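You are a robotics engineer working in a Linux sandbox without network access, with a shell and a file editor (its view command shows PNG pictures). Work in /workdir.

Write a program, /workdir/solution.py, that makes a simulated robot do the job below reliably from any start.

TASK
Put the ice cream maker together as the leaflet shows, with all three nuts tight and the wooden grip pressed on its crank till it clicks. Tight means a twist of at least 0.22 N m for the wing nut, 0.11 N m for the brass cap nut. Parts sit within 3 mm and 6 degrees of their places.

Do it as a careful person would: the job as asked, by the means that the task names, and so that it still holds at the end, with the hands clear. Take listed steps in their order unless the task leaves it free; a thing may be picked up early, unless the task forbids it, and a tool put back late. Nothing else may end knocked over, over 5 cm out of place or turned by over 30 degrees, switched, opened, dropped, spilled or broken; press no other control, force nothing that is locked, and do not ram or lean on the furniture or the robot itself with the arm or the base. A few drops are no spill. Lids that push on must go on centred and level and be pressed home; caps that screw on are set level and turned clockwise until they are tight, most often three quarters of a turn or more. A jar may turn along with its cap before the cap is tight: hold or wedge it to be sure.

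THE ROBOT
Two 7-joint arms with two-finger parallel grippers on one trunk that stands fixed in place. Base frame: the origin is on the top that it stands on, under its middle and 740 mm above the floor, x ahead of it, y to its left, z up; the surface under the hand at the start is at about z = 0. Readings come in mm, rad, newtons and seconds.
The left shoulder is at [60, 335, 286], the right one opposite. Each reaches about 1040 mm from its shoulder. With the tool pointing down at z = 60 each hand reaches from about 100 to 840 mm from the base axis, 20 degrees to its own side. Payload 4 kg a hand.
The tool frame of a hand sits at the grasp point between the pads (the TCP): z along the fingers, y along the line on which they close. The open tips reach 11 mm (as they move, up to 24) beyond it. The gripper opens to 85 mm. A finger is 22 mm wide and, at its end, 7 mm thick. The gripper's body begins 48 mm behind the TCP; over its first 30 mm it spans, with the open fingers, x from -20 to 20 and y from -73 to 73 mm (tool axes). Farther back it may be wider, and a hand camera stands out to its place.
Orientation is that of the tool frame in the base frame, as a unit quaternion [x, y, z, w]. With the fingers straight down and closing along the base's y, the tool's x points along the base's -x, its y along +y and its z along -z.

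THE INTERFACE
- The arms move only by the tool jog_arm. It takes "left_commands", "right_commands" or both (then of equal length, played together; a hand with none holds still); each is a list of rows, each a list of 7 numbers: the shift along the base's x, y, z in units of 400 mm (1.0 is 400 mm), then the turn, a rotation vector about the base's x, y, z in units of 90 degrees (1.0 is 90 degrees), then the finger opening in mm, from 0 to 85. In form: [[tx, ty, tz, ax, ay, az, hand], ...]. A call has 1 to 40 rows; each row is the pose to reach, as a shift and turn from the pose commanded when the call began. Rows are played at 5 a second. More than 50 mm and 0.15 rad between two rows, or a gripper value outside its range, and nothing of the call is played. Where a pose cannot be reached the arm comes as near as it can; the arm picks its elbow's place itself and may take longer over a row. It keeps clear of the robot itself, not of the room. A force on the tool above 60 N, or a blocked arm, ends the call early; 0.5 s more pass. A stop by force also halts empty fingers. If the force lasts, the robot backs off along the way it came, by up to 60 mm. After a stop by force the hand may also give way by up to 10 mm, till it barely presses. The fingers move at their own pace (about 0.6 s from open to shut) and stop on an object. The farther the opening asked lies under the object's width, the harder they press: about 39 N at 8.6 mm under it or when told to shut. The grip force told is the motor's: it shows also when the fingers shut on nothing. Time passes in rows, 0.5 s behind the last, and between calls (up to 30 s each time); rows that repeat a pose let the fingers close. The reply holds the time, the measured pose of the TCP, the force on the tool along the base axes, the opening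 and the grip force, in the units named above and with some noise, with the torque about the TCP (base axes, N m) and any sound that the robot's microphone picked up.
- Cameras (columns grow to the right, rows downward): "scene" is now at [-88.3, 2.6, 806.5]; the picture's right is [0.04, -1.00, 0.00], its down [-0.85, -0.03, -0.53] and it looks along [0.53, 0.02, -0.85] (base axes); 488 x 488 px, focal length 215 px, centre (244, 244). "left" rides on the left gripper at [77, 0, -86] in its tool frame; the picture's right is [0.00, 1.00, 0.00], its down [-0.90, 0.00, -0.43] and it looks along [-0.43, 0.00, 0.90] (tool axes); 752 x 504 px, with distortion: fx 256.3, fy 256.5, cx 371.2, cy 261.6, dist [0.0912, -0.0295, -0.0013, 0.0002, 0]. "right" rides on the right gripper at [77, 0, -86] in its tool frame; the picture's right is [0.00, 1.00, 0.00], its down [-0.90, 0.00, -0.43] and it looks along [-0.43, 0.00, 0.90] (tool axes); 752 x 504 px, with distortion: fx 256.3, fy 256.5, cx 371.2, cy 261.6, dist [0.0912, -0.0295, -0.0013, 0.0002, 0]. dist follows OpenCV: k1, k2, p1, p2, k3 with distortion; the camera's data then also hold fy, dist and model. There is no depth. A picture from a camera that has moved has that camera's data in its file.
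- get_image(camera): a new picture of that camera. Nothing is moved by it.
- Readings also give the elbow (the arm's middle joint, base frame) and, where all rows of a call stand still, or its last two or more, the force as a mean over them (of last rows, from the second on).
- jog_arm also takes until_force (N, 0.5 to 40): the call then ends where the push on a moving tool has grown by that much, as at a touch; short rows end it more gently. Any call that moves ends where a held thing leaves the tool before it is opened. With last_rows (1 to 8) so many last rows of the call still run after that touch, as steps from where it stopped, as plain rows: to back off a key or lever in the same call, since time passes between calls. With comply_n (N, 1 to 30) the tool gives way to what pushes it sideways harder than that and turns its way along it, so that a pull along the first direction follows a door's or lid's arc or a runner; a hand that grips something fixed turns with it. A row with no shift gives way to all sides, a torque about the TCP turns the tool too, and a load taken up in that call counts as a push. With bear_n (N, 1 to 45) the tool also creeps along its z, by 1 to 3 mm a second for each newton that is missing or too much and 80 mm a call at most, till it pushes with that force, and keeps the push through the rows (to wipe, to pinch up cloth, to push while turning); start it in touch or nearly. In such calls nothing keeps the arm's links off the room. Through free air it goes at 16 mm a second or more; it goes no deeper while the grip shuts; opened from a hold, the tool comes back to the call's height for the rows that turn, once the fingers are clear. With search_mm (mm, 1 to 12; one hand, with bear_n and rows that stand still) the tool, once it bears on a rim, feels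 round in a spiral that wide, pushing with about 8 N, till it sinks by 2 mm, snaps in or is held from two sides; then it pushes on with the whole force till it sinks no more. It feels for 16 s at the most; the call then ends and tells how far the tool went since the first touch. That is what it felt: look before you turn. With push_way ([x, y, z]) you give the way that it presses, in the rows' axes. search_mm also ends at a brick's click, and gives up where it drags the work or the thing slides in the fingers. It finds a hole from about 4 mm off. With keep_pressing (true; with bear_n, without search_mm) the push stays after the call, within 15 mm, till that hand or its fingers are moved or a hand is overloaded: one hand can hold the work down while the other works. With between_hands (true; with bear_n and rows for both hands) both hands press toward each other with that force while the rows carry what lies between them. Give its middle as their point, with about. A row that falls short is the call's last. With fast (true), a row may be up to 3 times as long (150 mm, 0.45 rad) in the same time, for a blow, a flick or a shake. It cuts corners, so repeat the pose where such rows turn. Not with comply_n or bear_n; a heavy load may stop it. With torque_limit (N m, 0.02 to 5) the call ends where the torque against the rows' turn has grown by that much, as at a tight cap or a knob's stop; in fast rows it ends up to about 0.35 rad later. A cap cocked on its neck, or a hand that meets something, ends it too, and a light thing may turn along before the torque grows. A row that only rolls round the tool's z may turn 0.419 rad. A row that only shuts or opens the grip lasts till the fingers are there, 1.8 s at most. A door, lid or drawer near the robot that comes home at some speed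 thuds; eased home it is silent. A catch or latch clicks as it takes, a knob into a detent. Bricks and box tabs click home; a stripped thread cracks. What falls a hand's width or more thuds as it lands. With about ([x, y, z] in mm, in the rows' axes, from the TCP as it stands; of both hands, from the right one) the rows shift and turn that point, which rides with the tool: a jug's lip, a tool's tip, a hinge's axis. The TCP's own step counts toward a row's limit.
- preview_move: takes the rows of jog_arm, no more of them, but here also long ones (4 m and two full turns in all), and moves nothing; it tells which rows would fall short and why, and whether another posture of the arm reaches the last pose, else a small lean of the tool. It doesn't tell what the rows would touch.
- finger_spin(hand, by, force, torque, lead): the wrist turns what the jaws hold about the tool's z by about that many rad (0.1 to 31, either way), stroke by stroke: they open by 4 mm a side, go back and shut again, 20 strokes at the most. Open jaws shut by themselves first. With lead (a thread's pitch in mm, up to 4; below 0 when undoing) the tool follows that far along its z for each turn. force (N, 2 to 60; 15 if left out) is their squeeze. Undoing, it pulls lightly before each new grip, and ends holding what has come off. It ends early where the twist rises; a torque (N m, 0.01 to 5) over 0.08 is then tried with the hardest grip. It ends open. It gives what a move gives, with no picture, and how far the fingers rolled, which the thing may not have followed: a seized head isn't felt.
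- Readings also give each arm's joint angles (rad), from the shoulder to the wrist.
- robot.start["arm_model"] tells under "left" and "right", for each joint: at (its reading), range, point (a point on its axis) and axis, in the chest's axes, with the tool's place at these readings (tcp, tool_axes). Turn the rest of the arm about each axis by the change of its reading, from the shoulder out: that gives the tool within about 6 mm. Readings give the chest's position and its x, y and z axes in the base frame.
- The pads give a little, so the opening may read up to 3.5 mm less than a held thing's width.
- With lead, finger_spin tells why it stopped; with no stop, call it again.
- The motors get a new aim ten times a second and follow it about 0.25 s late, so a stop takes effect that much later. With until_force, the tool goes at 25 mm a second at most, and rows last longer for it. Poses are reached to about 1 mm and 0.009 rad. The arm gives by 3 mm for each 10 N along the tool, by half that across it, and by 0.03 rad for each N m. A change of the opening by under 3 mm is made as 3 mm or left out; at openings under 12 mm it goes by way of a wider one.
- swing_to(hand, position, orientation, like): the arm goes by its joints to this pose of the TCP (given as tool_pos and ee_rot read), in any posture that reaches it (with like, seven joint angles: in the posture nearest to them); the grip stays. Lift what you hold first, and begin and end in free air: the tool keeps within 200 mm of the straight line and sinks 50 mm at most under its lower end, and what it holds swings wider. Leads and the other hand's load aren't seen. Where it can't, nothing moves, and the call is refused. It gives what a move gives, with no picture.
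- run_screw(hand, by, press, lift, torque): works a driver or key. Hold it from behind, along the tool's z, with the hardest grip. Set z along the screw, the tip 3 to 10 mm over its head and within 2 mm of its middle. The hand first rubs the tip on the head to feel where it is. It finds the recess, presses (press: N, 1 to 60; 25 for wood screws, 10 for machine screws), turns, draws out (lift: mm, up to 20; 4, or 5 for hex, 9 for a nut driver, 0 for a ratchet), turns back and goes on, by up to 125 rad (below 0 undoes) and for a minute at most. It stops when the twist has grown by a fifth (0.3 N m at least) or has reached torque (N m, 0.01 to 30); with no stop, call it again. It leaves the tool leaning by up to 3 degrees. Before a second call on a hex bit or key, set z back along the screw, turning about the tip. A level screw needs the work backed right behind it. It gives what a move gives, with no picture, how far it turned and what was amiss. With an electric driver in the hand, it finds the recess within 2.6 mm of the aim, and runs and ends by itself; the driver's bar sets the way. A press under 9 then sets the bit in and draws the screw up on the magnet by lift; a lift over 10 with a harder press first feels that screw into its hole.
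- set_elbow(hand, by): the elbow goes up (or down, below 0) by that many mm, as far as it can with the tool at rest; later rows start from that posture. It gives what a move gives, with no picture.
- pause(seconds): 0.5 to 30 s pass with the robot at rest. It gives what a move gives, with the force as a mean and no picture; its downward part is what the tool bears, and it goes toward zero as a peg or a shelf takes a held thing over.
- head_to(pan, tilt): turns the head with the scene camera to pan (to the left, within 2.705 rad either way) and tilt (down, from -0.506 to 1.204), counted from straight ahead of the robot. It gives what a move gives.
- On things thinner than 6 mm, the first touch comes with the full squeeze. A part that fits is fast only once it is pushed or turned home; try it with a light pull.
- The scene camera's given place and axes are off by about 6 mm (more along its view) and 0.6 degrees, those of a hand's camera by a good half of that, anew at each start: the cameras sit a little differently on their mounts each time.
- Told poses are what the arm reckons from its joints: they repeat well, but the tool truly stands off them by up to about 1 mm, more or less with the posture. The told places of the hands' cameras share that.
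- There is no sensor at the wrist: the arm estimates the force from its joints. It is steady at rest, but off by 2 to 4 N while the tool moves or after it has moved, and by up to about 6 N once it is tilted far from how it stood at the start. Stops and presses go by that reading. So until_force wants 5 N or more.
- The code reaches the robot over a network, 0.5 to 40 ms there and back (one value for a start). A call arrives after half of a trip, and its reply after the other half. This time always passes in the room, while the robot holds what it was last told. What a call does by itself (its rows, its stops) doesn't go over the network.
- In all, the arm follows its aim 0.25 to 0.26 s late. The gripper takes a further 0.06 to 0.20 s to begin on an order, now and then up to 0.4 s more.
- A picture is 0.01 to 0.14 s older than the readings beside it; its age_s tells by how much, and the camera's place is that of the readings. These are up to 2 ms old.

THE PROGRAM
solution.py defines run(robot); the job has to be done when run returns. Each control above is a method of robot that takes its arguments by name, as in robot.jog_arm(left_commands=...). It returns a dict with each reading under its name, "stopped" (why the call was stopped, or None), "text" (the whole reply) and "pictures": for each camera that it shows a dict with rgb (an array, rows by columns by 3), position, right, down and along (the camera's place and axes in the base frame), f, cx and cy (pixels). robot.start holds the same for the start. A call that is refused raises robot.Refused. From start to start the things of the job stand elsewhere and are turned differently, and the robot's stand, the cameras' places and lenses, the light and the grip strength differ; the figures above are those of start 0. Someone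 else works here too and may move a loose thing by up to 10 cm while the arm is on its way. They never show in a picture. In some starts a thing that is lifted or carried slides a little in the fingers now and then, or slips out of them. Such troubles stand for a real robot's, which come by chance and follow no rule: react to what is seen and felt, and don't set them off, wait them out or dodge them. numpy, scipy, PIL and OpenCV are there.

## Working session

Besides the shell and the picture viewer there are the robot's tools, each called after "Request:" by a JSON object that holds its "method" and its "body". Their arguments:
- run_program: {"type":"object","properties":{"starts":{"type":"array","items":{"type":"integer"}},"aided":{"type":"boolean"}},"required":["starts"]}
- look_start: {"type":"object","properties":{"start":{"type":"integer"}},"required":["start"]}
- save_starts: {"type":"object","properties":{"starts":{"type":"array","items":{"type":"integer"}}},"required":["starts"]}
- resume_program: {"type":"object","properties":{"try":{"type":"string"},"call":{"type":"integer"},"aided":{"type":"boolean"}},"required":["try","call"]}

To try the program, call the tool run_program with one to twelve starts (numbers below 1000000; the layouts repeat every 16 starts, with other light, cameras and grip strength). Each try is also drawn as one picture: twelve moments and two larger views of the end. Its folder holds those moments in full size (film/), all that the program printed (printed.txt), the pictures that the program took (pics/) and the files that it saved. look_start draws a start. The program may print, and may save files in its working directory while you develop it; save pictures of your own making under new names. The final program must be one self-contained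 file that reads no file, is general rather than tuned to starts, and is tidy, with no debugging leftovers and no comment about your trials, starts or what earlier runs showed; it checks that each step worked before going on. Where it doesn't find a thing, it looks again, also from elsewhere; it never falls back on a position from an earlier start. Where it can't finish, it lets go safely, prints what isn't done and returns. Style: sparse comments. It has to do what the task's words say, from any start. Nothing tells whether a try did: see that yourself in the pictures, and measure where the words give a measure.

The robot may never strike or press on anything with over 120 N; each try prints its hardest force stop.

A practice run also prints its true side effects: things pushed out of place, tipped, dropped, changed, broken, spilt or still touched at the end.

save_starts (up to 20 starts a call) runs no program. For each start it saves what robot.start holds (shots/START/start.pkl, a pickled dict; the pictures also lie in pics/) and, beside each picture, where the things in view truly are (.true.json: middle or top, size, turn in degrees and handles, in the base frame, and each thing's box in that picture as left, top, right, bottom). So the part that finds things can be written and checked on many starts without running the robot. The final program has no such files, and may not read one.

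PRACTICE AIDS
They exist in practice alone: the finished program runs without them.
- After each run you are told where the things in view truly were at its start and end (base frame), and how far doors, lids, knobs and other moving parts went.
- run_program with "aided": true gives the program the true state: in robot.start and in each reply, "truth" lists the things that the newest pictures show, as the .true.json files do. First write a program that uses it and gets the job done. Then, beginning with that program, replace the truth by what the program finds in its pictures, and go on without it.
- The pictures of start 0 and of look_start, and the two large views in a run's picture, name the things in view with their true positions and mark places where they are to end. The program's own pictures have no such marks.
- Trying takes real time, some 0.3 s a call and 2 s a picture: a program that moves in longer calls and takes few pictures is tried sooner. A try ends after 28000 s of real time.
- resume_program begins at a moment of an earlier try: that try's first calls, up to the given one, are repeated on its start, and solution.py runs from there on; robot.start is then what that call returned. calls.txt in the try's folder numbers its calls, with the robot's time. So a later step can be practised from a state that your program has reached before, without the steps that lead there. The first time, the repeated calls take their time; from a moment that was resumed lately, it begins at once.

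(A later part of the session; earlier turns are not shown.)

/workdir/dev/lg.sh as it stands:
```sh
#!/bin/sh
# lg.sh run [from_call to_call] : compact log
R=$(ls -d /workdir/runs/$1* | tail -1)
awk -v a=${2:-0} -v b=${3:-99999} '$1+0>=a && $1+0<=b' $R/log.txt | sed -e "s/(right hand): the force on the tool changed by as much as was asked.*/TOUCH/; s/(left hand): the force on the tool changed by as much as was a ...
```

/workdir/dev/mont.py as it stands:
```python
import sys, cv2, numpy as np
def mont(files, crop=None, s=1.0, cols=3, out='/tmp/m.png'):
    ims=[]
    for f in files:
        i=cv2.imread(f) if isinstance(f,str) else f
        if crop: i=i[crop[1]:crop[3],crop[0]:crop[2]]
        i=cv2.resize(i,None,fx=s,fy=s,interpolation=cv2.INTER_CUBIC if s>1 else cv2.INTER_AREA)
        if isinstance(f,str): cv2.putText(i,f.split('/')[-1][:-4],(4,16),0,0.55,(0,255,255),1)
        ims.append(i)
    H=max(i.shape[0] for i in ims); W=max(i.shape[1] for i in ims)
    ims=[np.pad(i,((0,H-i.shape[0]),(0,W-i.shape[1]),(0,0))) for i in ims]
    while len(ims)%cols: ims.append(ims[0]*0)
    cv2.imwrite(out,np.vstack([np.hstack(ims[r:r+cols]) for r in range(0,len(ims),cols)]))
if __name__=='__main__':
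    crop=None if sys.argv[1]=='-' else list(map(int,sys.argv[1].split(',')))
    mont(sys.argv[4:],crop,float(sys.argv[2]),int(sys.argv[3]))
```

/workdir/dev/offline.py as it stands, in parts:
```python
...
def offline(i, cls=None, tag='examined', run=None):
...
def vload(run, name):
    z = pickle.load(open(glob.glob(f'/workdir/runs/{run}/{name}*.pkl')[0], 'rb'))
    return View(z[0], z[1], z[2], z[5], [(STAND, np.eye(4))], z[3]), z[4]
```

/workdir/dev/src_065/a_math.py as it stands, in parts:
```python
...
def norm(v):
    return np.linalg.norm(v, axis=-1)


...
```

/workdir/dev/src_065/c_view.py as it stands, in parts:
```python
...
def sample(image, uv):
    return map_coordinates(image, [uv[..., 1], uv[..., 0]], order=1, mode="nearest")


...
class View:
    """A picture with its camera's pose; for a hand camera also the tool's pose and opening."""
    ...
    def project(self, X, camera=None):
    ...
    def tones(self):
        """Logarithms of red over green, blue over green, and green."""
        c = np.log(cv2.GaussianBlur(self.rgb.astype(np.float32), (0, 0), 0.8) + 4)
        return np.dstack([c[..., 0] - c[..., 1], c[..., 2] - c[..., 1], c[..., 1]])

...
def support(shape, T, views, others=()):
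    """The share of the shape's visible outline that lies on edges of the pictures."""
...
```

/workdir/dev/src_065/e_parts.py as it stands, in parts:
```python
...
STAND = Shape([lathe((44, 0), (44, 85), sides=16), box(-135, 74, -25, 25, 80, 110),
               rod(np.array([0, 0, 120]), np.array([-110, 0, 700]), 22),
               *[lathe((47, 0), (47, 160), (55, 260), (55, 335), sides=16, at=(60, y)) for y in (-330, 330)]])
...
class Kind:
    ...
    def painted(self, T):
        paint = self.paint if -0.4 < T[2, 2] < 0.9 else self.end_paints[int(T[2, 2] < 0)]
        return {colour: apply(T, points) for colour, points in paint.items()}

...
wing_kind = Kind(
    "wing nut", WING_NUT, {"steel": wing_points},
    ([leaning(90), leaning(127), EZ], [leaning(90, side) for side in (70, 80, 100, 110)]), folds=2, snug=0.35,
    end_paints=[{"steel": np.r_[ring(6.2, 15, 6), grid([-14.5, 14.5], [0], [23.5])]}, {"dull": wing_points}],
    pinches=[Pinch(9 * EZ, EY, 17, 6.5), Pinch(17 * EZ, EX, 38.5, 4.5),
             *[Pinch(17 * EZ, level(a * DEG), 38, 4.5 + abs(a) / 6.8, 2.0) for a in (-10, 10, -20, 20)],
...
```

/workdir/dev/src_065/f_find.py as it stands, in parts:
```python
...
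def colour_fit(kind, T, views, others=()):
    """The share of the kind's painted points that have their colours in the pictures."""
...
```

```bash
cd /workdir && R=runs/066_start282; python3 dev/mont.py - 0.46 5 $R/v235_wingnut.jpg $R/v239_wingnut.jpg $R/v244_wingnut.jpg $R/v248_wingnut.jpg $R/v298_wingnut.jpg $R/v302_wingnut.jpg $R/v307_wingnut.jpg $R/v312_wingnut.jpg $R/v316_wingnut.jpg $R/v345_wingnut.jpg $R/v372_wingnut.jpg $R/v445_wingnut.jpg $R/v471_wingnut.jpg $R/v474_wingnut.jpg; X='STATE|uf7|until_force|finger_spin|locate |find_pail' W=150 sh dev/lg.sh 066_start282 573 840;  X='STATE' W=150 sh dev/lg.sh 066_start282 0 57
```

```text
573 1689s ===== 6 tightening wing nut 2
580 1701s study wing nut -> [1] [ 712.7 -379.4 15.9] z[ 0.737 0.308 -0.602] yaw 112.7 like 0.68 
584 1709s study wing nut -> [2] [ 712.2 -379.4 15.9] z[ 0.742 0.296 -0.602] yaw 111.8 like 0.64 0.57 (2.6s)
584 1709s plan wing nut -> [5] right cost 10.7 lean 0/0 pinch [ 0. 0. 17.] w38 at [-6.5 0. 18.6] [ 710. -378. 8.5] z[-0. -1. 0.] yaw 0.0 
589 1718s study wing nut -> [3] [ 710.7 -379.6 14.2] z[ 0.843 0.323 -0.431] yaw 110.9 like 0.63 0.64 0.73 (2.1s)
595 1724s close_in wing nut -> True low -0.1 
596 1727s jog_arm r uf8 [727.9, -373.5, 25.9] F [-0.9, -3.2, -0.4] Mz 0.35 w 58.5 
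600 1731s check_hold -> . wing nut pinch at [-6.5 -0. 17.3] axis [0.884 0.013 0.468] w 38.6 sup 0.84 
600 1731s pick wing nut -> True (3.1s)
601 1735s bring -> [ 710. -378. 9.8] z[-0. -1. 0.] yaw 0.0 LOW q [ 0.5 1.1 0.8 1.1 -0.3 1.1 -1.5] 
603 1736s check_hold -> . wing nut pinch at [-6.5 -0. 17.3] axis [0.883 0.013 0.469] w 38.6 sup 0.82 
605 1739s jog_arm r uf8 [708.4, -393.3, 37.4] F [-0.6, -1.8, -0.6] Mz 0.25 w 38.6 
606 1741s jog_arm r uf6 [708.7, -393.0, 31.7] F [-2.0, -2.1, 1.9] Mz 0.11 w 38.6 row 7 TOUCH
615 1753s study wing nut -> [1] [ 710.3 -382.3 15.9] z[ 0.012 -0.799 -0.602] yaw 0.8 like 0.28 (2.0s)
619 1765s study wing nut -> () [ 710.3 -382.3 15.9] z[ 0.012 -0.799 -0.602] yaw 0.8 like 0.28 0.40 (6.1s)
642 1824s survey -> [7] (31.1s)
646 1865s study wing nut -> () [ 727.8 -578.8 19.2] z[ 0.738 -0.25 -0.627] yaw 71.0 like 0.08 (4.1s)
684 2016s SWING [0.742, -0.024, -0.321, 1.806, 0.129, 1.466, -2.239] [1.08, -0.03, 0.0, 1.82, 0.14, 1.47, -2.26] [220. 120. 335.]
692 2043s survey -> [7] (40.5s)
695 2058s study wing nut -> [1] [ 711.3 -380.1 8.6] z[ 0.003 -1. -0. ] yaw 0.2 like 0.76 
699 2065s study wing nut -> [2] [ 711. -379.8 8.6] z[ 0. -1. -0.001] yaw 0.0 like 0.76 0.78 (1.8s)
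699 2065s plan wing nut -> [5] right cost 8.0 lean 30/-0 pinch [ 0. 0. 17.] w38 at [ 3.5 0. 18.6] [ 710. -390. 0.] yaw 30.0 
704 2081s study wing nut -> [3] [ 710.4 -380. 8.6] z[ 0.016 -1. -0.001] yaw 0.9 like 0.77 0.77 0.22 (2.3s)
707 2086s close_in wing nut -> True low -0.6 
708 2088s jog_arm r uf8 [710.1, -404.1, 25.8] F [1.1, -1.4, 0.3] Mz 0.39 w 58.5 
712 2092s check_hold -> . wing nut pinch at [ 2.9 -0.1 18.6] axis [ 0.873 0.001 -0.489] w 38.6 sup 0.81 
712 2092s pick wing nut -> True (3.1s)
713 2096s bring -> [ 710. -390. 0.] yaw 30.0 LOW q [ 0.9 1.3 1. 1.5 0.3 0.5 -1.8] 
715 2097s check_hold -> . wing nut pinch at [ 3.1 -0. 18.6] axis [ 0.867 0.001 -0.498] w 38.6 sup 0.87 
717 2100s jog_arm r uf8 [701.5, -374.7, 33.4] F [-3.6, -2.3, -1.2] Mz 0.77 w 38.6 
718 2103s jog_arm r uf6 [701.3, -374.5, 25.3] F [-2.8, -3.0, 2.3] Mz 0.6 w 38.6 
727 2115s study wing nut -> [1] [ 710.7 -391.3 0. ] yaw 30.0 like 0.75 
731 2124s study wing nut -> [2] [ 711. -390.8 0. ] yaw 30.8 like 0.76 0.75 (1.5s)
731 2124s plan wing nut -> [5] right cost 0.4 lean 0/0 pinch [0. 0. 9.] w17 at [ 0. 0. 18.3] final 
739 2141s close_in wing nut -> True low -0.0 
740 2143s jog_arm r uf8 [709.2, -390.5, 26.5] F [-1.9, -1.8, -0.3] Mz 0.24 w 37.4 
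744 2147s check_hold -> . wing nut pinch at [ 0.2 0.1 17.2] axis [ 0.001 0.001 -1. ] w 16.4 sup 0.84 
744 2147s pick wing nut -> True 
744 2147s ROUTE right wing nut [77, 77, 311, 261] 0.1s
747 2153s bring -> [234.4 -93.8 199.4] z[0.001 0.001 1. ] yaw 90.3 LOW q [ 0.8 0. -0.1 2. -0. 1.1 -2.5] 
750 2155s check_hold -> . wing nut pinch at [ 0.1 0.1 17.2] axis [ 0.005 -0.001 -1. ] w 16.4 sup 0.80 
750 2155s pin_top -> . [234.1 -95.4 207. ] from [-1.2 -0.2 0. ] eye [ 0.4 0.7 145.3] 
756 2165s feed -> [234.1 -95.4 200.6] yaw 90.2 held at [233.4 -95.8 201. ] z[0.001 0.006 1. ] yaw 90.3 
767 2177s jog_arm r uf8 [234.0, -96.6, 228.4] F [-1.6, -1.5, 0.5] Mz 0.27 w 46.0 
828 2407s screw wing nut -> None 
832 2411s ===== 7 putting the crank on
837 2419s study crank -> [1] [ 593.2 -257.8 8. ] yaw 134.8 like 0.85 
 0 0s ===== 0 finding the parts
 42 153s SWING [0.73, -0.026, -0.326, 1.806, 0.126, 1.464, -2.232] [1.08, -0.03, 0.0, 1.82, 0.14, 1.47, -2.26] [220. 120. 335.]
 50 180s survey -> [7] (99.4s)
 53 222s study pail -> [1] [ 311.9 -171.7 0.4] z[-0.001 0.005 1. ] yaw -45.0 like 0.77 
 56 226s study pail -> [2] [ 312.1 -171.7 0.4] z[-0. 0.004 1. ] yaw -45.1 like 0.77 0.86 
 56 226s ===== 1 putting the can in
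```

View /tmp/m.png

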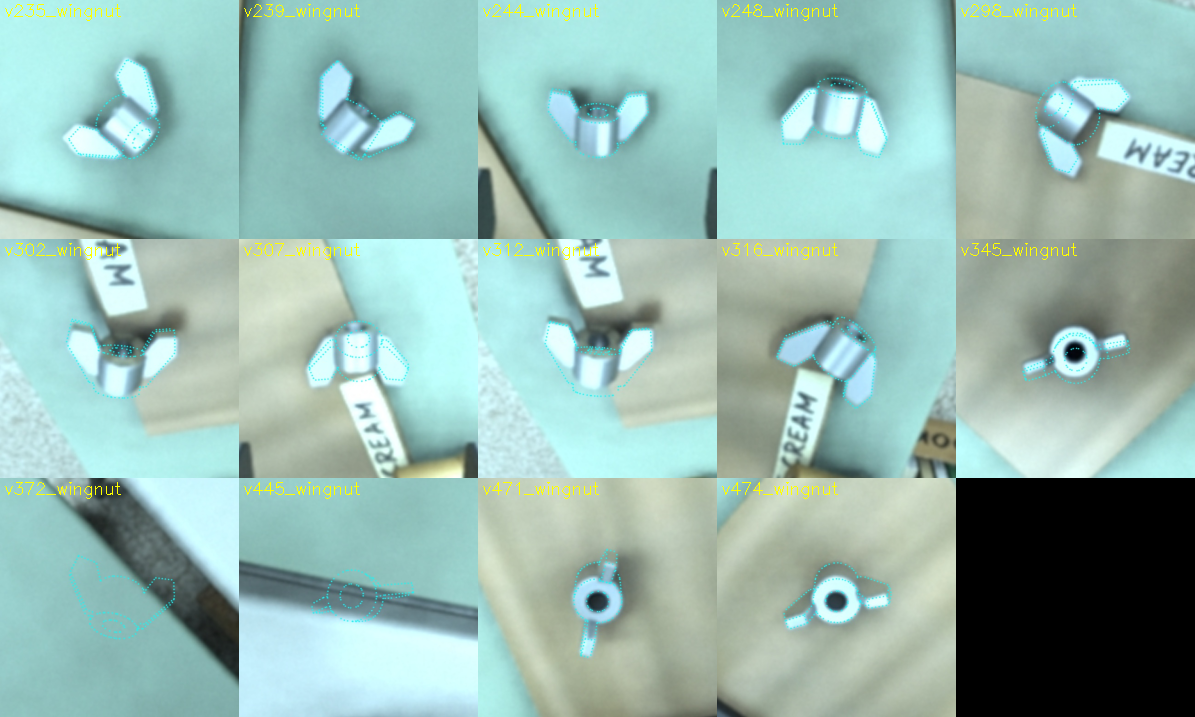

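```bash
cd /workdir && cat src/f_find.py; sed -n 67,235p src/e_parts.py
```

```text
# ---------------------------------------------------------------- finding things

class Scan:
    """What several views show of a patch of the table, on level planes."""

    def __init__(self, views, low, high, step, known=(), table=None):
        self.views, self.step = views, step
        self.axes = [np.arange(low[i], high[i], step) for i in (0, 1)]
        self.places = grid(*self.axes, [0.0])
        self.size = (len(self.axes[0]), len(self.axes[1]))
        self.covers = [v.cover([*known, *([(v.gripper, v.tool)] if v.gripper else [])]) for v in views]
        for view, cover in zip(views, self.covers):
            cover[np.isfinite(view.robot_cover)] = 0
        self.allowed = np.ones(self.size, bool)
        if table is not None:
            self.allowed = (depth_within(table, self.places) > -25).reshape(self.size)
        self.layers = {}

    def layer(self, colour, z):
        """The share of the views in which each place at this height has the colour."""
        z = round(z / self.step / 1.5) * self.step * 1.5
        if (colour, z) not in self.layers:
            X, total, weight = self.places + z * EZ, 0, 0.3
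            for view, cover in zip(self.views, self.covers):
                free, uv = view.before(X, cover)
                w = (free * (600 / norm(X - view.eye)) ** 2).reshape(self.size)
                uv = uv.astype(np.float32).reshape(*self.size, 2)
                total, weight = total + w * cv2.remap(view.colour(colour), uv, None, cv2.INTER_LINEAR), weight + w
            self.layers[colour, z] = np.float32((total + 0.1) / weight)
        return self.layers[colour, z]

    def mean_at(self, colour, points):
        total = 0
        for x, y, z in points:
            shift = np.float32([[1, 0, -round(y / self.step)], [0, 1, -round(x / self.step)]])
            total += cv2.warpAffine(self.layer(colour, z), shift, self.size[::-1], flags=cv2.INTER_NEAREST)
        return total / len(points)

    def matches(self, kind, T, count, contrast):
        """The places at which the kind, turned like T, has its colours within it and not around it."""
        paint = kind.painted(T)
        score = np.average([self.mean_at(*item) for item in paint.items()], 0, list(map(len, paint.values())))
        ways, corners = ring(1, 0, 10), apply(T, kind.shape.points)
        around = corners[(corners @ ways.T).argmax(0)] + (5 + 1.5 * self.step) * ways
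        score = np.float32(score - contrast * self.mean_at(next(iter(paint)), around)) * self.allowed
        for _ in range(count):
            i, j = np.unravel_index(score.argmax(), self.size)
            yield score[i, j], shifted(T, [self.axes[0][i], self.axes[1][j], 0])
            cv2.circle(score, (int(j), int(i)), int(20 / self.step) + 2, 0, -1)


def depth_within(polygon, X):
    """How far the points lie within a convex polygon, given by the equations of its sides."""
    return -(X[..., :2] @ polygon[:, :2].T + polygon[:, 2]).max(-1)


def find_table(views):
    scan = Scan(views, (-300, -900), (1100, 800), 10)
    green = cv2.morphologyEx(np.uint8(scan.layer("table", 0) > 0.55), cv2.MORPH_OPEN, np.ones((3, 3)))
    _, labels, stats, _ = cv2.connectedComponentsWithStats(green)
    top = (stats[labels, cv2.CC_STAT_AREA] > 100) & (green > 0)
    if not top.any():
        raise Trouble("the table is not to be seen")
    corners = cv2.boxPoints(cv2.minAreaRect(np.float32(scan.places[top.ravel(), :2])))
    return ConvexHull(corners).equations


def colour_fit(kind, T, views, others=()):
    """The share of the kind's painted points that have their colours in the pictures."""
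    values = [0.0]
    for view in views:
        for colour, X in kind.painted(T).items():
            values += list(sample(view.colour(colour), view.project(X[view.shows(X, others)])))
    return float(np.sum(values) / (len(values) - 0.5))


def likeness(kind, T, views, others=()):
    """From 0 to 1: how well the pictures show such a thing at this pose."""
    return support(kind.shape, T, views, others) * np.sqrt(colour_fit(kind, T, views, others))


def best_views(kind, T, views, others=(), count=3):
    X = apply(T, kind.skin[::len(kind.skin) // 20])
    worth = np.array([v.shows(X, others).mean() / norm(X.mean(0) - v.eye) for v in views])
    return [views[k] for k in np.argsort(-worth)[:count] if worth[k] > 0.35 * worth.max()]


def lying_near(kind, T):
    """A prior for a thing that rests about at this pose."""
    if kind.floor == 0:
        return near(T, np.array([30, 30, 0.3]), np.array([0.002, 0.002, 0.3]))
    return near(T, np.array([15, 15, 5.0]), np.array([0.12, 0.12, 0.3]))


def fitted(kind, T, views, others=()):
    T = refine(kind.shape, T, views, lying_near(kind, T), others)
    for shape, U in others if kind.radius < 35 else ():
        X = apply(inverse(U) @ T, np.r_[kind.skin, [kind.shape.solids[0].mean(0)]])
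        if shape.meets(X, np.full(len(X), -3.0)):
            return 0.0, T
    trust = min(snugness(kind.shape, T, views, others) / kind.snug, 1) if kind.snug else 1
    return trust * likeness(kind, T, views, others), T


def pinpoint(kind, T, views, others=()):
    """Corrects the place and heading of a thing whose height and tilt are known."""
    return refine(kind.shape, T, views, near(T, np.array([5, 5, 0.2]), np.array([0.004, 0.004, 0.1])), others)


def rivals(kind, T, views, others):
    """Fits that are easily mistaken for this one: turned about, and shifted lengthwise."""
    views = best_views(kind, T, views, others)
    lengthwise = T[:3, np.ptp(kind.shape.points, axis=0).argmax()] * [1, 1, 0]
    shifts = np.outer(np.linspace(-0.4, 0.4, 101) * kind.radius, lengthwise)
    about = EX if kind.rolls and abs(T[2, 2]) > 0.9 else EZ
    starts = turned(T, np.pi * about, apply(T, kind.shape.middle)), slide(kind.shape, T, views, shifts, others)[1]
    return [fitted(kind, start, views, others) for start in starts]


def stubby_fit(kind, starts, views, others):
    """The best fit of a thing whose outline is much the same however it lies."""
    ranked = []
    for T in starts:
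        some = best_views(kind, T, views, others)
        score, T = fitted(kind, T, some, others)
        ranked.append((score * snugness(kind.shape, T, some, others), score, T))
    return max(ranked, key=lambda item: item[0])[1:]


def varied(kind, guesses, each, places):
    """The first guesses, which hold a pose second; of a small thing, so many from each of several places."""
    if kind.radius > 35:
        return guesses[:each]
    kept, middles = [], []
    for guess in guesses:
        middle = apply(guess[1], kind.shape.middle)
        if len(kept) < each * places and sum(norm(middle - other) < 30 for other in middles) < each:
            kept.append(guess)
            middles.append(middle)
    return kept


def search(kind, scan, others, wide):
    """The pose at which the scan shows such a thing best, with its likeness; a wide scan has more places to try."""
    best = (0.0, None)
    turn_step = np.clip(14 / kind.radius, 6 * DEG, 24 * DEG)
    passes = ((2, 1.0), (5, 0.5)) if wide and kind.radius < 35 else ((1, 0.5),)
    for (breadth, contrast), rests in itertools.product(passes, kind.rests):
        turns = [kind.resting(upward, yaw, kind.floor) for upward in rests for yaw in kind.yaws(upward, turn_step)]
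        count = breadth * max(3 if kind.radius < 60 else 1, 10 // len(turns))
        guesses = [found for T in turns for found in scan.matches(kind, T, count, contrast)]
        guesses.sort(key=lambda guess: -guess[0])
        slid = []
        for score, T in varied(kind, guesses, 90 if 35 < kind.radius < 60 else 36, 3 * breadth):
            views = best_views(kind, T, scan.views, others)
            if score > max(0.12, 0.55 * guesses[0][0] / breadth) and views:
                edges, T = slide(kind.shape, T, views, spread(2 * scan.step, scan.step / 2), others)
                slid.append((edges * np.sqrt(score), T, views))
        slid.sort(key=lambda item: -item[0])
        if kind.radius < 18 and slid:
            return stubby_fit(kind, [T for _, T, _ in slid[:len(turns) + 3]], scan.views, others)
        fits = [fitted(kind, T, views, others) for _, T, views in varied(kind, slid, 6, 2 * breadth)]
        best = max([best, *fits], key=lambda fit: fit[0])
        if best[1] is not None:
            best = max(best, *rivals(kind, best[1], scan.views, others), key=lambda fit: fit[0])
        if best[0] > 0.5:
            break
    return best
class Pinch(NamedTuple):
    """A place for the fingers: they close along way on point, which lies depth behind their tips."""
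    point: np.ndarray
    way: np.ndarray
    width: float
    depth: float
    cost: float = 0.0


def all_round(height, width, depth, cost=0.0, radius=0.0):
    return [Pinch(height * EZ + radius * way, way, width, depth, cost)
            for way in ring(1, 0, 24)[:24 if radius else 12]]


class Kind:
    """A sort of thing.

    paint: points within it, by colour. rests: its upward directions when it lies about, the
    usual ones first. folds: how many turns about its axis look alike, 0 for a round thing.
    floor: the usual height of what it lies on. bulk: its shape with its hollows.
    end_paints: replace paint while its top or its underside is up, for flanks that then mirror the table.
    snug: the snugness that is asked of a fit, for a thing whose colour says little.
    """

    def __init__(self, name, shape, paint, rests=([EZ],), folds=0, floor=4.0, bulk=None, pinches=(),
                 end_paints=None, snug=0.0):
        self.name, self.shape, self.rests, self.folds, self.floor, self.snug = name, shape, rests, folds, floor, snug
        self.bulk, self.pinches, self.paint, self.end_paints = bulk or shape, pinches, paint, end_paints or [paint] * 2
        self.radius = norm(shape.points - shape.middle).max()
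        self.rolls = folds == 0 and self.radius < 40

    def painted(self, T):
        paint = self.paint if -0.4 < T[2, 2] < 0.9 else self.end_paints[int(T[2, 2] < 0)]
        return {colour: apply(T, points) for colour, points in paint.items()}

    def skin(self):
        return surface(self.shape.solids, np.clip(self.radius / 8, 4, 10))

    def balls_at(self, T, radius=1.0):
        return np.c_[apply(T, self.skin), np.full(len(self.skin), radius)]

    def lowest(self, T):
        return (T[..., 2, :3] @ self.shape.points.T).min(-1) + T[..., 2, 3]

    def likes(self, rest, upward):
        """The rest, turned about the thing's axis as far as it looks alike, nearest to upward."""
        if self.folds == 0:
            return unit(upward * [1, 1, 0] + 1e-9 * EX) * norm(rest[:2]) + rest[2] * EZ
        return rest * [-1, -1, 1] if self.folds == 2 and rest[:2] @ upward[:2] < 0 else rest

    def nearest(self, rests, upward):
        return max((self.likes(rest, upward) for rest in rests), key=lambda rest: rest @ upward)

    def resting(self, upward, yaw, floor):
        """The pose in which it lies on that level with its middle over the origin."""
        T = pose(R=turn(yaw * EZ) @ axes(upward, EX if abs(upward[0]) < 0.9 else EY).T)
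        return shifted(T, [*-apply(T, self.shape.middle)[:2], floor - self.lowest(T)])

    def yaws(self, upward, step):
        folds = self.folds if upward[2] ** 2 > 0.9999 else 1
        return np.linspace(0, 2 * np.pi / folds, round(2 * np.pi / folds / step), False) if folds else [0.0]

    def twin(self, T, like):
        """Of the poses that look just like T, the one nearest to like."""
        R = T[:3, :3].T @ like[:3, :3]
        yaw = np.arctan2(R[1, 0] - R[0, 1], R[0, 0] + R[1, 1])
        return T @ upright(0, yaw - wrap(yaw, 2 * np.pi / self.folds) if self.folds else yaw)

    def grasps(self):
        """Tool poses in the thing's frame, each with its pinch."""
        poses, pinches, small = [], [], self.radius < 35
        rests = np.array([rest * [k, k, 1] for rest in sum(self.rests, []) for k in (1, -1)])
        for pinch, flip in itertools.product(self.pinches, (1, -1)):
            y = unit(pinch.way) * flip
            ways = turn(np.outer(np.arange(24) * 15 * DEG, y)) @ (EY if y[2] else EZ)
            ways = np.r_[ways, rests[np.abs(rests @ y) < 0.01]]
            balls = np.concatenate([hand_balls(round(pinch.width) + play) for play in ((3, 9) if small else (9,))])
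            for z in -unit(np.unique(ways.round(3), axis=0)):
                R = axes(z, np.cross(y, z))
                for aside in (0, -3.5, 3.5, -6.5, 6.5) if small and z[2] > -0.99 else (0,):
                    G = pose(pinch.point + R @ [aside, 0, pinch.depth - tip_reach(pinch.width)], R)
                    if not self.bulk.meets(apply(G, balls[:, :3]), balls[:, 3]):
                        poses.append(G)
                        pinches.append(pinch._replace(cost=pinch.cost + 0.03 * abs(aside)))
        return np.array(poses), pinches


def on_axis(*heights):
    return np.outer(heights, EZ)


pail_kind = Kind(
    "pail", PAIL,
    {"pail": np.r_[ring(94, RIM_Z, 12), ring(60, 130, 4)], "red": grid([-118, -104, 104, 118], [-9, 9], [176])},
    folds=2, floor=0,
    bulk=Shape(staves([(72, 0), (85, 0), (88, RIM_Z), (101, RIM_Z)], 16) + PAIL.solids[1:]
               + both_sides(plate([(90, 85), (99, 85), (116, 166), (98, 166)], 16))))
leaflet_kind = Kind(
    "leaflet", LEAFLET,
    {"paper": [(x, -96 + 0.57 * z, z) for x, z in grid(np.arange(-200, 201, 80), [10, 90, 170, 255])],
     "table": np.r_[grid(np.arange(-200, 201, 100), [-110, 110], [0]), grid([-224, 224], [-90, 0, 90], [0])]},
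    folds=1, floor=0, bulk=Shape([LEAFLET.points]))
board_paint = {"board": grid(np.arange(-112, 113, 56), np.arange(-130, 141, 54), [8]),
               "paper": grid([-36, 36], [-142], [8])}
board_kinds = [Kind("board", shape, board_paint, folds=1, floor=0) for shape in (CAN_BOARD, FRAME_BOARD)]
can_kind = Kind(
    "can", CAN, {"steel": np.r_[ring(43, 145, 12), ring(22, 145, 4)]}, ([EZ, leaning(8)], [leaning(90)]),
    bulk=Shape(staves([(47.8, 0), (50, 0), (47.8, 145), (50, 145)], 16)), pinches=all_round(135, 2.5, 12, radius=49))
dasher_kind = Kind(
    "dasher", DASHER,
    {"steel": np.r_[on_axis(*range(10, 200, 20)), grid([-36, 36], [0], [13.5, 48.3, 83.3])],
     "beech": grid([0], [-41, 41], [25, 50, 75, 105])},
    ([leaning(90, 45), leaning(90, 135)], [leaning(tilt, side) for tilt in (80, 102) for side in (45, 135)],
     [leaning(tilt, side) for tilt in (15, 30, 45, 62) for side in (0, 45, 90, 135)]),
    folds=2, pinches=all_round(136, 10, 12) + all_round(152, 10, 12, 0.4) + all_round(167, 10, 13, 1.2))
lid_kind = Kind(
    "lid", LID, {"bright": np.r_[ring(46, 10, 12), ring(28, 10, 6)]}, ([EZ], [leaning(8), leaning(160), -EZ]),
    pinches=all_round(19, 29, 6.5) + all_round(21, 29, 4.5, 0.5))
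frame_kind = Kind(
    "frame", FRAME, {"red": np.r_[grid([-119, -90, -60, -30, 30, 60, 90, 119], [-5, 5], [8]), ring(12, 20, 4)]},
    ([EZ, leaning(6, 0)], [leaning(90), leaning(174, 0)]), folds=2, floor=12,
    pinches=[Pinch(13 * EZ, EY, 35, 9), *all_round(17, 35, 5, 0.6), Pinch(22 * EZ, EX, 35, 8, 2.0)])
crank_kind = Kind(
    "crank", CRANK, {"dark": np.r_[grid([-8, 8], [-8, 8], [10]), grid([20, 35, 50, 71], [-4, 4], [6])]},
    ([EZ], [leaning(90, 90), leaning(90, -90), leaning(160, 0)]), folds=1, floor=8,
    pinches=[Pinch(7 * EZ, EY, 22, 5), Pinch(np.array([30, 0, 5]), EY, 16, 3.5, 0.8),
             Pinch(np.array([65, 0, 22]), EX, 8, 5, 2.0)])
cap_kind = Kind(
    "cap nut", CAP_NUT, {"brass": np.r_[ring(7, 10, 6), on_axis(14)]}, ([EZ, leaning(90), leaning(148), -EZ],),
    pinches=all_round(10, 23.5, 6.5) + all_round(9, 23.5, 2.5, 2.0)[::3])
grip_kind = Kind(
    "grip", GRIP, {"beech": np.r_[ring(6, 5, 3), ring(6, 20, 3), ring(8, 38, 4), on_axis(44)]},
    ([leaning(85), leaning(72), leaning(99), EZ, -EZ],), snug=0.45,
    pinches=all_round(38, 26.5, 7) + all_round(12, 20.6, 6))
wing_points = [(-15, 0, 18), (15, 0, 18), (-10, 0, 10), (10, 0, 10), (0, 0, 4), (0, 0, 11)]
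wing_kind = Kind(
    "wing nut", WING_NUT, {"steel": wing_points},
    ([leaning(90), leaning(127), EZ], [leaning(90, side) for side in (70, 80, 100, 110)]), folds=2, snug=0.35,
    end_paints=[{"steel": np.r_[ring(6.2, 15, 6), grid([-14.5, 14.5], [0], [23.5])]}, {"dull": wing_points}],
    pinches=[Pinch(9 * EZ, EY, 17, 6.5), Pinch(17 * EZ, EX, 38.5, 4.5),
             *[Pinch(17 * EZ, level(a * DEG), 38, 4.5 + abs(a) / 6.8, 2.0) for a in (-10, 10, -20, 20)],
             *[Pinch(np.array([0, y, 7.5]), EZ, 15, 2.7, 1.0) for y in (-5.5, 5.5)]])


# ---------------------------------------------------------------- their places in the machine
# The pail's frame has its x along the studs and its y towards the crank.

CAN_Z, FOOT_Z, LID_Z, FRAME_Z, CRANK_Z, SHAFT_TOP = 16.0, 19.5, 153.0, 181.0, 204.0, 226.5
PIN_X, PIN_FOOT, PIN_TOP = 65.0, 8.0, 36.0
STUD_END, SHAFT_END, PIN_END = 3.2, 2.0, 2.7
CRANK_YAW = 90 * DEG


class Seat(NamedTuple):
    """Where a part may go, from how high it is lowered, and which grasps will do for that."""
    places: np.ndarray
    rise: float
    allows: object


class Thread(NamedTuple):
    """The heights of a nut when set on and when home, and how it is turned."""
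    start: float
    home: float
    pitch: float
    squeeze: float
    torque: float
```

```bash
cd /workdir && sed -n 1,175p src/c_view.py
```

```text
# ---------------------------------------------------------------- pictures

NOMINAL_MOUNT = pose([77, 0, -86.5], axes([-0.4297, 0, 0.903], EY))

# Straight stretches of one open finger's outline, in the tool frame: from, to, points on it.
FINGER_EDGES = (
    (6.40, -42.61, 10.72, -6.90, -42.60, 10.62, 5),
    (-10.53, -42.60, 6.67, -10.65, -42.58, -24.95, 8),
    (10.04, -48.03, 8.91, 9.88, -43.36, 9.13, 3),
    (7.25, -55.97, -22.40, 7.14, -55.96, -7.69, 6),
    (7.20, -66.58, -33.27, 7.15, -61.75, -31.46, 4),
    (12.15, -72.15, -55.05, 12.25, -73.70, -42.18, 8),
    (17.10, -30.41, -48.15, 17.26, -21.86, -58.16, 8),
    (10.35, -14.35, -48.63, 10.40, -8.62, -48.66, 5),
    (10.37, -6.88, -48.90, 10.31, -1.30, -50.37, 4),
    (12.20, -69.40, -34.84, 12.13, -67.47, -34.63, 2),
    (12.25, -73.67, -38.92, 12.11, -71.40, -35.52, 3),
    (16.04, -52.84, -35.87, 11.84, -53.77, -28.92, 3),
    (7.99, -22.11, -53.34, 8.91, -17.70, -51.00, 4),
)
USUAL_TINT = np.array([-0.07, -0.16])
HUE_AND_LIGHT = np.c_[1.6 * (np.eye(3) - 1 / 3), np.full(3, 1 / 3)].astype(np.float32)


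# Ranges of View.tones, counted from those of the table.
COLOURS = {
    "table": ((-0.02, 0.02), (-0.02, 0.02), (-0.6, 0.4)),
    "pail": ((-0.25, -0.11), (-0.12, 0.04), (-2.0, 0.1)),
    "red": ((0.55, 1.5), (-0.1, 0.2), (-1.8, 0.0)),
    "steel": ((0.03, 0.11), (0.12, 0.25), (-1.2, 0.8)),
    "dull": ((0.05, 0.13), (0.04, 0.2), (-1.2, 0.1)),
    "bright": ((0.03, 0.09), (0.12, 0.25), (-0.2, 0.8)),
    "dark": ((0.0, 0.12), (0.11, 0.25), (-2.0, -0.5)),
    "brass": ((0.1, 0.5), (-2.0, -0.33), (-1.0, 0.8)),
    "beech": ((0.16, 0.34), (-0.3, -0.16), (-0.4, 0.6)),
    "board": ((0.19, 0.3), (-0.18, 0.0), (-0.6, 0.4)),
    "paper": ((0.06, 0.12), (0.03, 0.09), (-0.1, 0.7)),
}


def sample(image, uv):
    return map_coordinates(image, [uv[..., 1], uv[..., 0]], order=1, mode="nearest")


def told_camera(picture):
    return pose(picture["position"], axes(picture["along"], picture["right"]))


class View:
    """A picture with its camera's pose; for a hand camera also the tool's pose and opening."""

    def __init__(self, picture, camera, tool=None, width=85.0, robot=(), tint=USUAL_TINT):
        self.picture, self.camera, self.tool, self.width = picture, camera, tool, width
        self.robot, self.tint = robot, tint
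        self.eye = camera[:3, 3]
        self.rgb = picture["rgb"]
        self.size = np.array(self.rgb.shape[1::-1])
        self.f = np.array([picture["f"], picture.get("fy", picture["f"])])
        self.centre = np.array([picture["cx"], picture["cy"]]) - 0.5
        self.dist = np.array(picture.get("dist", np.zeros(5)), float)
        self.gripper = None if tool is None else gripper_shape(round(width))
        self.cache = {}

    def project(self, X, camera=None):
        camera = self.camera if camera is None else camera
        c = (X - camera[:3, 3]) @ camera[:3, :3]
        depth = np.maximum(c[..., 2], 1e-3)
        x, y = np.clip(c[..., 0] / depth, -1.8, 1.8), np.clip(c[..., 1] / depth, -1.4, 1.4)
        k1, k2, p1, p2 = self.dist[:4]
        r = x * x + y * y
        g = 1 + k1 * r + k2 * np.minimum(r, 3.2) ** 2
        return self.centre + self.f * np.stack([x * g + 2 * p1 * x * y + p2 * (r + 2 * x * x),
                                                y * g + p1 * (r + 2 * y * y) + 2 * p2 * x * y], -1)

    def rays(self, uv):
        d = (np.asarray(uv, float).reshape(-1, 1, 2) - self.centre) / self.f
        d = cv2.undistortPointsIter(d, np.eye(3), self.dist, None, None, (3, 30, 1e-7))[:, 0]
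        return unit(np.c_[d, np.ones(len(d))] @ self.camera[:3, :3].T)

    def on_plane(self, uv, z):
        d = self.rays(uv)
        return self.eye + d * ((z - self.eye[2]) / np.minimum(d[:, 2], -1e-3))[:, None]

    def inside(self, uv, border=4):
        return np.all((uv > border) & (uv < self.size - 1 - border), -1)

    def cover(self, things):
        """For each pixel, about how far away the nearest of these things is."""
        depth = np.full(self.rgb.shape[:2], np.inf, np.float32)
        patches = []
        for shape, T in things:
            for skin in shape.skins:
                X = apply(T, skin)
                X = X[(X - self.eye) @ self.camera[:3, 2] > 0.3 * norm(X - self.eye)]
                if len(X) > 3:
                    patches.append((norm(X - self.eye).min(), cv2.convexHull(self.project(X).astype(np.int32))))
        for distance, hull in sorted(patches, key=lambda patch: -patch[0]):
            cv2.fillConvexPoly(depth, hull, float(distance))
        return cv2.erode(depth, np.ones((5, 5)))

    def robot_cover(self):
        return self.cover(self.robot)

    def before(self, X, depth):
        """Which points are in the picture and nearer than depth, and their pixels."""
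        uv = self.project(X)
        free = self.inside(uv) & ((X - self.eye) @ self.camera[:3, 2] > 15)
        u, v = np.round(uv[free]).astype(int).T
        free[free] = norm(X[free] - self.eye) < depth[v, u]
        return free, uv

    def shows(self, X, others=()):
        """Which points are in the picture and not hidden by the robot or by other things."""
        free = self.before(X, self.robot_cover)[0]
        blockers = list(others) if self.tool is None else [(self.gripper, self.tool), *others]
        for shape, T in blockers:
            into = inverse(T)
            free[free] = ~shape.hides(apply(into, X[free]), apply(into, self.eye), -0.4)
        return free

    def tones(self):
        """Logarithms of red over green, blue over green, and green."""
        c = np.log(cv2.GaussianBlur(self.rgb.astype(np.float32), (0, 0), 0.8) + 4)
        return np.dstack([c[..., 0] - c[..., 1], c[..., 2] - c[..., 1], c[..., 1]])

    def colour(self, name):
        """How well each pixel fits one of COLOURS."""
        if name not in self.cache:
            some = self.tones[::4, ::4]
            table = some[(norm(some[..., :2] - self.tint) < 0.03) & (some[..., 2] > 4.2), 2]
            light = np.median(table) if len(table) > 500 else 5.1
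            tones = self.tones - np.float32([*self.tint, light])
            low, high = np.float32(COLOURS[name]).T
            low = low - (self.rgb[..., :1] > 247) * np.float32([0.2, 0, 0])
            beyond = np.maximum(np.maximum(low - tones, tones - high), 0) / np.float32([0.035, 0.035, 0.2])
            self.cache[name] = np.exp(-0.5 * np.sum(beyond ** 2, 2))
        return self.cache[name]

    def tensor(self, blur):
        """Products of the colour gradients, with changes of hue counted more than of light."""
        if blur not in self.cache:
            c = cv2.GaussianBlur(self.rgb.astype(np.float32), (0, 0), blur)
            scale = np.hypot(blur, 1) / 8 / (cv2.GaussianBlur(c, (0, 0), 6) + 25)
            gx, gy = (cv2.Sobel(c, -1, i, 1 - i) * scale @ HUE_AND_LIGHT for i in (1, 0))
            self.cache[blur] = np.dstack([(a * b).sum(2) for a, b in ((gx, gx), (gx, gy), (gy, gy))])
        return self.cache[blur]

    def edge(self, uv, n, blur=0.7):
        """Strength of an edge that crosses the normals n at the pixels uv."""
        flat = uv.reshape(-1, uv.shape[-2], 2).astype(np.float32)
        J = cv2.remap(self.tensor(blur), flat, None, cv2.INTER_LINEAR).reshape(*uv.shape[:-1], 3)
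        x, y = n[..., 0], n[..., 1]
        across = J[..., 0] * x * x + 2 * J[..., 1] * x * y + J[..., 2] * y * y
        return np.sqrt(np.maximum(across - 1.5 * (J[..., 0] + J[..., 2] - across), 0))

    def contour(self, shape, T, others=(), step=3.0):
        """The shape's visible edge points (base frame), their pixels and normals there."""
        eye = apply(inverse(T), self.eye)
        X, along = shape.outline(eye, step * norm(eye - shape.points.mean(0)) / self.f[0])
        X, along = apply(T, X), along @ T[:3, :3].T
        free = self.shows(X, others)
        X, along = X[free], along[free]
        uv = self.project(X)
        return X, uv, unit(self.project(X + 0.1 * along) - uv)[:, ::-1] * [1, -1]


def table_tint(views):
    """The table's hue as one camera shows it: the one that has the boards' hue beside it."""
    X = grid(np.arange(100.0, 700, 6), np.arange(-350.0, 350, 6), [0])
    hues = np.concatenate([v.tones[tuple(v.project(X[v.shows(X)]).astype(int).T[::-1])][:, :2] for v in views])
    bins = np.arange(-0.7025, 0.7, 0.005)
    votes = np.histogram2d(*hues.T, [bins, bins])[0]
```

```bash
cd /workdir && sed -n 175,200p src/c_view.py; cat > /tmp/t1.py <<'E'
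exec(open('/workdir/dev/offline.py').read())
np.set_printoptions(precision=3, suppress=True, linewidth=200)
for n in ('v235','v239','v244','v248','v298','v307','v316','v345','v471','v474','v695','v704','v727'):
    v, Ts = vload('066_start282', n + '_wingnut'); T = Ts[0]
    some = v.tones[::4, ::4]
    table = some[(norm(some[..., :2] - v.tint) < 0.03) & (some[..., 2] > 4.2)]
    light = np.median(table[:,2]) if len(table) > 500 else 5.1
    P = wing_kind.painted(T)
    for c, X in P.items():
        t = sample(v.tones[...,0], v.project(X)), sample(v.tones[...,1], v.project(X)), sample(v.tones[...,2], v.project(X))
        t = np.array(t).T - [*v.tint, light]
        print(n, c, 'tint', v.tint, 'n', len(table), 'light %.2f' % light, 'sup %.2f col %.2f' % (support(wing_kind.shape, T, [v]), colour_fit(wing_kind, T, [v])), 'med', np.median(t, 0), 'rng', t.min(0), t.max(0), v.rgb[tuple(v.project(X[0]).astype(int)[::-1])])
E
python3 /tmp/t1.py
```

```text
    votes = np.histogram2d(*hues.T, [bins, bins])[0]
    boards = np.roll(cv2.GaussianBlur(votes, (0, 0), 7), (-44, 10), (0, 1))
    tints = grid(bins[1:], bins[1:]) - 0.0025
    votes = cv2.GaussianBlur(votes, (0, 0), 3) * np.sqrt(boards + 0.01)
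    return tints[(votes.ravel() * np.exp(-(norm(tints - USUAL_TINT) / 0.3) ** 2)).argmax()]


def finger_mount(views):
    """Where a hand camera sits in the tool frame, from the outline of its open fingers."""
    ends = np.array(FINGER_EDGES)
    X = np.concatenate([np.linspace(e[:3], e[3:6], int(e[6])) for e in ends])
    along = np.repeat(unit(ends[:, 3:6] - ends[:, :3]), ends[:, 6].astype(int), 0)
    X, along = np.r_[X, X * [1, -1, 1]], np.r_[along, along * [-1, 1, -1]]
    grey = np.mean([cv2.cvtColor(v.rgb, cv2.COLOR_RGB2GRAY) for v in views], 0, dtype=np.float32)

    def mount(x):
        return NOMINAL_MOUNT @ pose(x[:3], turn(x[3:6]))

    def pixels(x, points=X):
        return views[0].project(points, mount(x))

    x = np.zeros(7)
    n = unit(pixels(x, X + 0.1 * along) - pixels(x))[:, ::-1] * [1, -1]
    shifts = grid(np.arange(-12.0, 12.1), np.arange(-12.0, 12.1), np.arange(-22.0, 22.1))
    uv = views[0].project(X - (shifts @ NOMINAL_MOUNT[:3, :3].T)[:, None], NOMINAL_MOUNT)
    soft = cv2.GaussianBlur(np.sqrt(grey), (0, 0), 1.5)
v235 dull tint [-0.295 -0.015] n 11967 light 5.38 sup 0.73 col 0.65 med [0.089 0.022 0.163] rng [0.063 0.015 0.146] [0.216 0.041 0.176] [207 254 254]
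v239 dull tint [-0.295 -0.015] n 8519 light 5.27 sup 0.75 col 0.71 med [0.069 0.069 0.227] rng [0.058 0.014 0.   ] [0.083 0.113 0.283] [205 255 254]
v244 steel tint [-0.295 -0.015] n 9319 light 5.42 sup 0.80 col 0.52 med [0.062 0.079 0.034] rng [ 0.046  0.015 -0.048] [0.088 0.122 0.141] [202 255 255]
v248 steel tint [-0.295 -0.015] n 6221 light 5.30 sup 0.68 col 0.01 med [0.149 0.016 0.251] rng [0.113 0.014 0.237] [0.216 0.026 0.253] [219 254 254]
v298 dull tint [-0.295 -0.015] n 8490 light 5.37 sup 0.68 col 0.77 med [0.106 0.021 0.184] rng [0.063 0.014 0.139] [0.114 0.065 0.188] [192 243 255]
v307 dull tint [-0.295 -0.015] n 5178 light 5.52 sup 0.66 col 0.43 med [0.157 0.015 0.031] rng [ 0.102  0.013 -0.07 ] [0.226 0.041 0.032] [223 255 255]
v316 steel tint [-0.295 -0.015] n 3568 light 5.38 sup 0.83 col 0.87 med [0.063 0.119 0.042] rng [ 0.06   0.093 -0.006] [0.067 0.125 0.078] [170 216 240]
v345 steel tint [-0.295 -0.015] n 6329 light 5.44 sup 0.46 col 0.05 med [ 0.135  0.026 -0.153] rng [ 0.081  0.    -0.433] [0.168 0.061 0.096] [212 253 255]
v471 steel tint [-0.295 -0.015] n 8638 light 5.49 sup 0.83 col 0.84 med [ 0.068  0.118 -0.069] rng [ 0.062  0.064 -0.25 ] [0.074 0.125 0.01 ] [169 212 236]
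v474 steel tint [-0.295 -0.015] n 8324 light 5.49 sup 0.87 col 0.03 med [0.132 0.016 0.069] rng [ 0.072  0.015 -0.01 ] [0.193 0.047 0.071] [208 255 255]
v695 steel tint [-0.295 -0.015] n 8371 light 5.33 sup 0.86 col 0.77 med [0.063 0.121 0.107] rng [0.055 0.056 0.031] [0.066 0.126 0.186] [172 220 246]
v704 steel tint [-0.295 -0.015] n 11354 light 5.30 sup 0.74 col 0.09 med [0.132 0.022 0.239] rng [ 0.055  0.014 -0.019] [0.156 0.066 0.252] [221 255 255]
v727 steel tint [-0.295 -0.015] n 12659 light 5.35 sup 0.82 col 0.82 med [0.064 0.118 0.062] rng [ 0.059  0.016 -0.049] [0.088 0.129 0.206] [140 179 199]
```

```bash
cd /workdir && cat dev/tsurvey.py dev/both.sh; cat > dev/tcolour.py <<'E'
exec(open('/workdir/dev/offline.py').read())
import collections
np.set_printoptions(precision=2, suppress=True, linewidth=200)
K = dict(wingnut=wing_kind, capnut=cap_kind, grip=grip_kind, crank=crank_kind, lid=lid_kind, can=can_kind, dasher=dasher_kind, frame=frame_kind, pail=pail_kind)
D = collections.defaultdict(list)
for run in sorted(glob.glob('/workdir/runs/0[56]*_start*')):
    if int(run.split('/')[-1][:3]) < 56: continue
    for name, kind in K.items():
        fs = sorted(glob.glob(f'{run}/v*[0-9]_{name}.pkl'))
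        for f in fs[:2] if name == 'pail' else fs:
            z = pickle.load(open(f, 'rb')); v = View(z[0], z[1], z[2], z[5], [(STAND, np.eye(4))], z[3]); T = z[4][0]
            s = support(kind.shape, T, [v])
            if s > 0.62: D[name].append((colour_fit(kind, T, [v]), s, f.split('/')[-2][9:] + '/' + f.split('/')[-1][:4], v.tint))
for name, v in D.items():
    c = np.array([x[0] for x in v]); print(name, len(c), np.percentile(c, [0, 2, 10, 50]), [(round(x[0], 2), x[2]) for x in sorted(v, key=lambda x: x[0])[:8] if x[0] < 0.4])
print(np.array(sorted({tuple(x[3].round(2)) for v in D.values() for x in v})).T)
E
time python3 dev/tcolour.py
```

```text
exec(open('/workdir/dev/offline.py').read())
for i in map(int, sys.argv[1:]):
    c = offline(i, Job, 'survey'); true = pickle.load(open('/workdir/dev/settled%d.pkl' % (i > 23), 'rb'))[i]
    views, scene = run_views(c, rundir(i))
    for t in c.things: t.T = None
    c.overview = lambda k: (views, scene); c.table = None; t0 = time.time(); out = []
    try: c.survey([])
    except Trouble as e: out.append(str(e))
    for t in c.things:
        if t.T is None: out.append(t.kind.name + ':NONE'); continue
        d, U = min(((norm(apply(U, t.kind.shape.middle) - t.middle), U) for u, U in zip(c.things, true) if u.kind is t.kind), key=lambda x: x[0])
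        s = likeness(t.kind, t.T, best_views(t.kind, t.T, views, c.occluders(t)), c.occluders(t))
        out.append('%s %.2f' % (t.kind.name[:4], s) + (' !!%.0f/%.0f' % (d, between(U[:3, 2], t.T[:3, 2]) / DEG) if d > 6 or between(U[:3, 2], t.T[:3, 2]) > 0.25 else ''))
    print(i, '%.0fs' % (time.time() - t0), ' '.join(out), flush=True)
cd /workdir; export OMP_NUM_THREADS=1 OPENBLAS_NUM_THREADS=1; (python3 $1 16 17 18 19 20 21 22 23 > /tmp/a.txt 2>&1 & python3 $1 24 25 26 27 28 29 30 31 > /tmp/b.txt 2>&1; wait); cat /tmp/a.txt /tmp/b.txt
wingnut 604 [0.01 0.4  0.62 0.92] [(0.01, '282/v248'), (0.03, '282/v474'), (0.09, '282/v704'), (0.18, '282/v615'), (0.31, '271/v326'), (0.34, '119/v307'), (0.35, '271/v359'), (0.35, '241/v251')]
capnut 173 [0.13 0.5  0.59 0.77] [(0.13, '134/v126')]
grip 413 [0.17 0.38 0.54 0.84] [(0.17, '269/v706'), (0.18, '262/v932'), (0.2, '223/v779'), (0.21, '201/v883'), (0.29, '216/v755'), (0.31, '104/v102'), (0.37, '102/v826'), (0.37, '125/v783')]
crank 110 [0.02 0.14 0.47 0.84] [(0.02, '201/v654'), (0.08, '108/v808'), (0.14, '201/v552'), (0.16, '108/v756'), (0.16, '252/v545'), (0.31, '201/v603'), (0.34, '214/v602'), (0.39, '282/v841')]
lid 122 [0.14 0.33 0.94 0.97] [(0.14, '226/v566'), (0.15, '226/v556'), (0.32, '226/v561'), (0.36, '282/v150')]
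can 120 [0.63 0.67 0.74 0.9 ] []
dasher 197 [0.45 0.53 0.64 0.8 ] []
frame 115 [0.93 0.98 0.98 0.98] []
pail 120 [0.6  0.64 0.7  0.79] []
[[-0.29 -0.12 -0.12 -0.11 -0.11 -0.1  -0.1  -0.09 -0.09 -0.09 -0.08 -0.08 -0.08 -0.08 -0.08 -0.07 -0.07 -0.07 -0.07 -0.07 -0.07 -0.07 -0.07 -0.06 -0.06 -0.06 -0.06 -0.06 -0.06 -0.06 -0.06 -0.05
  -0.05 -0.05 -0.05 -0.05 -0.05 -0.05 -0.05 -0.04 -0.04 -0.04 -0.04 -0.04 -0.04 -0.04 -0.04 -0.04 -0.03 -0.03 -0.03 -0.03 -0.03 -0.03 -0.03 -0.03 -0.02 -0.02 -0.02 -0.02 -0.02 -0.02 -0.01 -0.01
  -0.01 -0.01  0.   -0.    0.01  0.02  0.03  0.03]
 [-0.01 -0.12 -0.09 -0.09 -0.06 -0.15 -0.06 -0.17 -0.14 -0.11 -0.18 -0.17 -0.16 -0.15 -0.14 -0.18 -0.17 -0.16 -0.15 -0.14 -0.13 -0.12 -0.11 -0.22 -0.19 -0.17 -0.16 -0.15 -0.14 -0.13 -0.12 -0.2
  -0.19 -0.17 -0.16 -0.15 -0.14 -0.13 -0.11 -0.22 -0.21 -0.2  -0.19 -0.18 -0.17 -0.15 -0.14 -0.13 -0.23 -0.21 -0.2  -0.18 -0.17 -0.16 -0.12 -0.11 -0.25 -0.24 -0.21 -0.18 -0.17 -0.16 -0.25 -0.2
  -0.18 -0.17 -0.19 -0.17 -0.19 -0.26 -0.24 -0.21]]
real	2m12.156s
user	1m53.195s
sys	0m12.281s
```

Request:
{"method": "save_starts", "body": {"starts": [1000,1001,1002,1003,1004,1005,1006,1007,1008,1009,1010,1011,1012,1013,1014,1015,1016,1017,1018,1019]}}

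```text
shots/1000: start.pkl, pics/000_scene.true.json, pics/000_right.true.json, pics/000_left.true.json
shots/1001: start.pkl, pics/000_scene.true.json, pics/000_right.true.json, pics/000_left.true.json
shots/1002: start.pkl, pics/000_scene.true.json, pics/000_right.true.json, pics/000_left.true.json
shots/1003: start.pkl, pics/000_scene.true.json, pics/000_right.true.json, pics/000_left.true.json
shots/1004: start.pkl, pics/000_scene.true.json, pics/000_right.true.json, pics/000_left.true.json
shots/1005: start.pkl, pics/000_scene.true.json, pics/000_right.true.json, pics/000_left.true.json
shots/1006: start.pkl, pics/000_scene.true.json, pics/000_right.true.json, pics/000_left.true.json
shots/1007: start.pkl, pics/000_scene.true.json, pics/000_right.true.json, pics/000_left.true.json
shots/1008: start.pkl, pics/000_scene.true.json, pics/000_right.true.json, pics/000_left.true.json
shots/1009: start.pkl, pics/000_scene.true.json, pics/000_right.true.json, pics/000_left.true.json
shots/1010: start.pkl, pics/000_scene.true.json, pics/000_right.true.json, pics/000_left.true.json
shots/1011: start.pkl, pics/000_scene.true.json, pics/000_right.true.json, pics/000_left.true.json
shots/1012: start.pkl, pics/000_scene.true.json, pics/000_right.true.json, pics/000_left.true.json
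shots/1013: start.pkl, pics/000_scene.true.json, pics/000_right.true.json, pics/000_left.true.json
shots/1014: start.pkl, pics/000_scene.true.json, pics/000_right.true.json, pics/000_left.true.json
shots/1015: start.pkl, pics/000_scene.true.json, pics/000_right.true.json, pics/000_left.true.json
shots/1016: start.pkl, pics/000_scene.true.json, pics/000_right.true.json, pics/000_left.true.json
shots/1017: start.pkl, pics/000_scene.true.json, pics/000_right.true.json, pics/000_left.true.json
shots/1018: start.pkl, pics/000_scene.true.json, pics/000_right.true.json, pics/000_left.true.json
shots/1019: start.pkl, pics/000_scene.true.json, pics/000_right.true.json, pics/000_left.true.json
```

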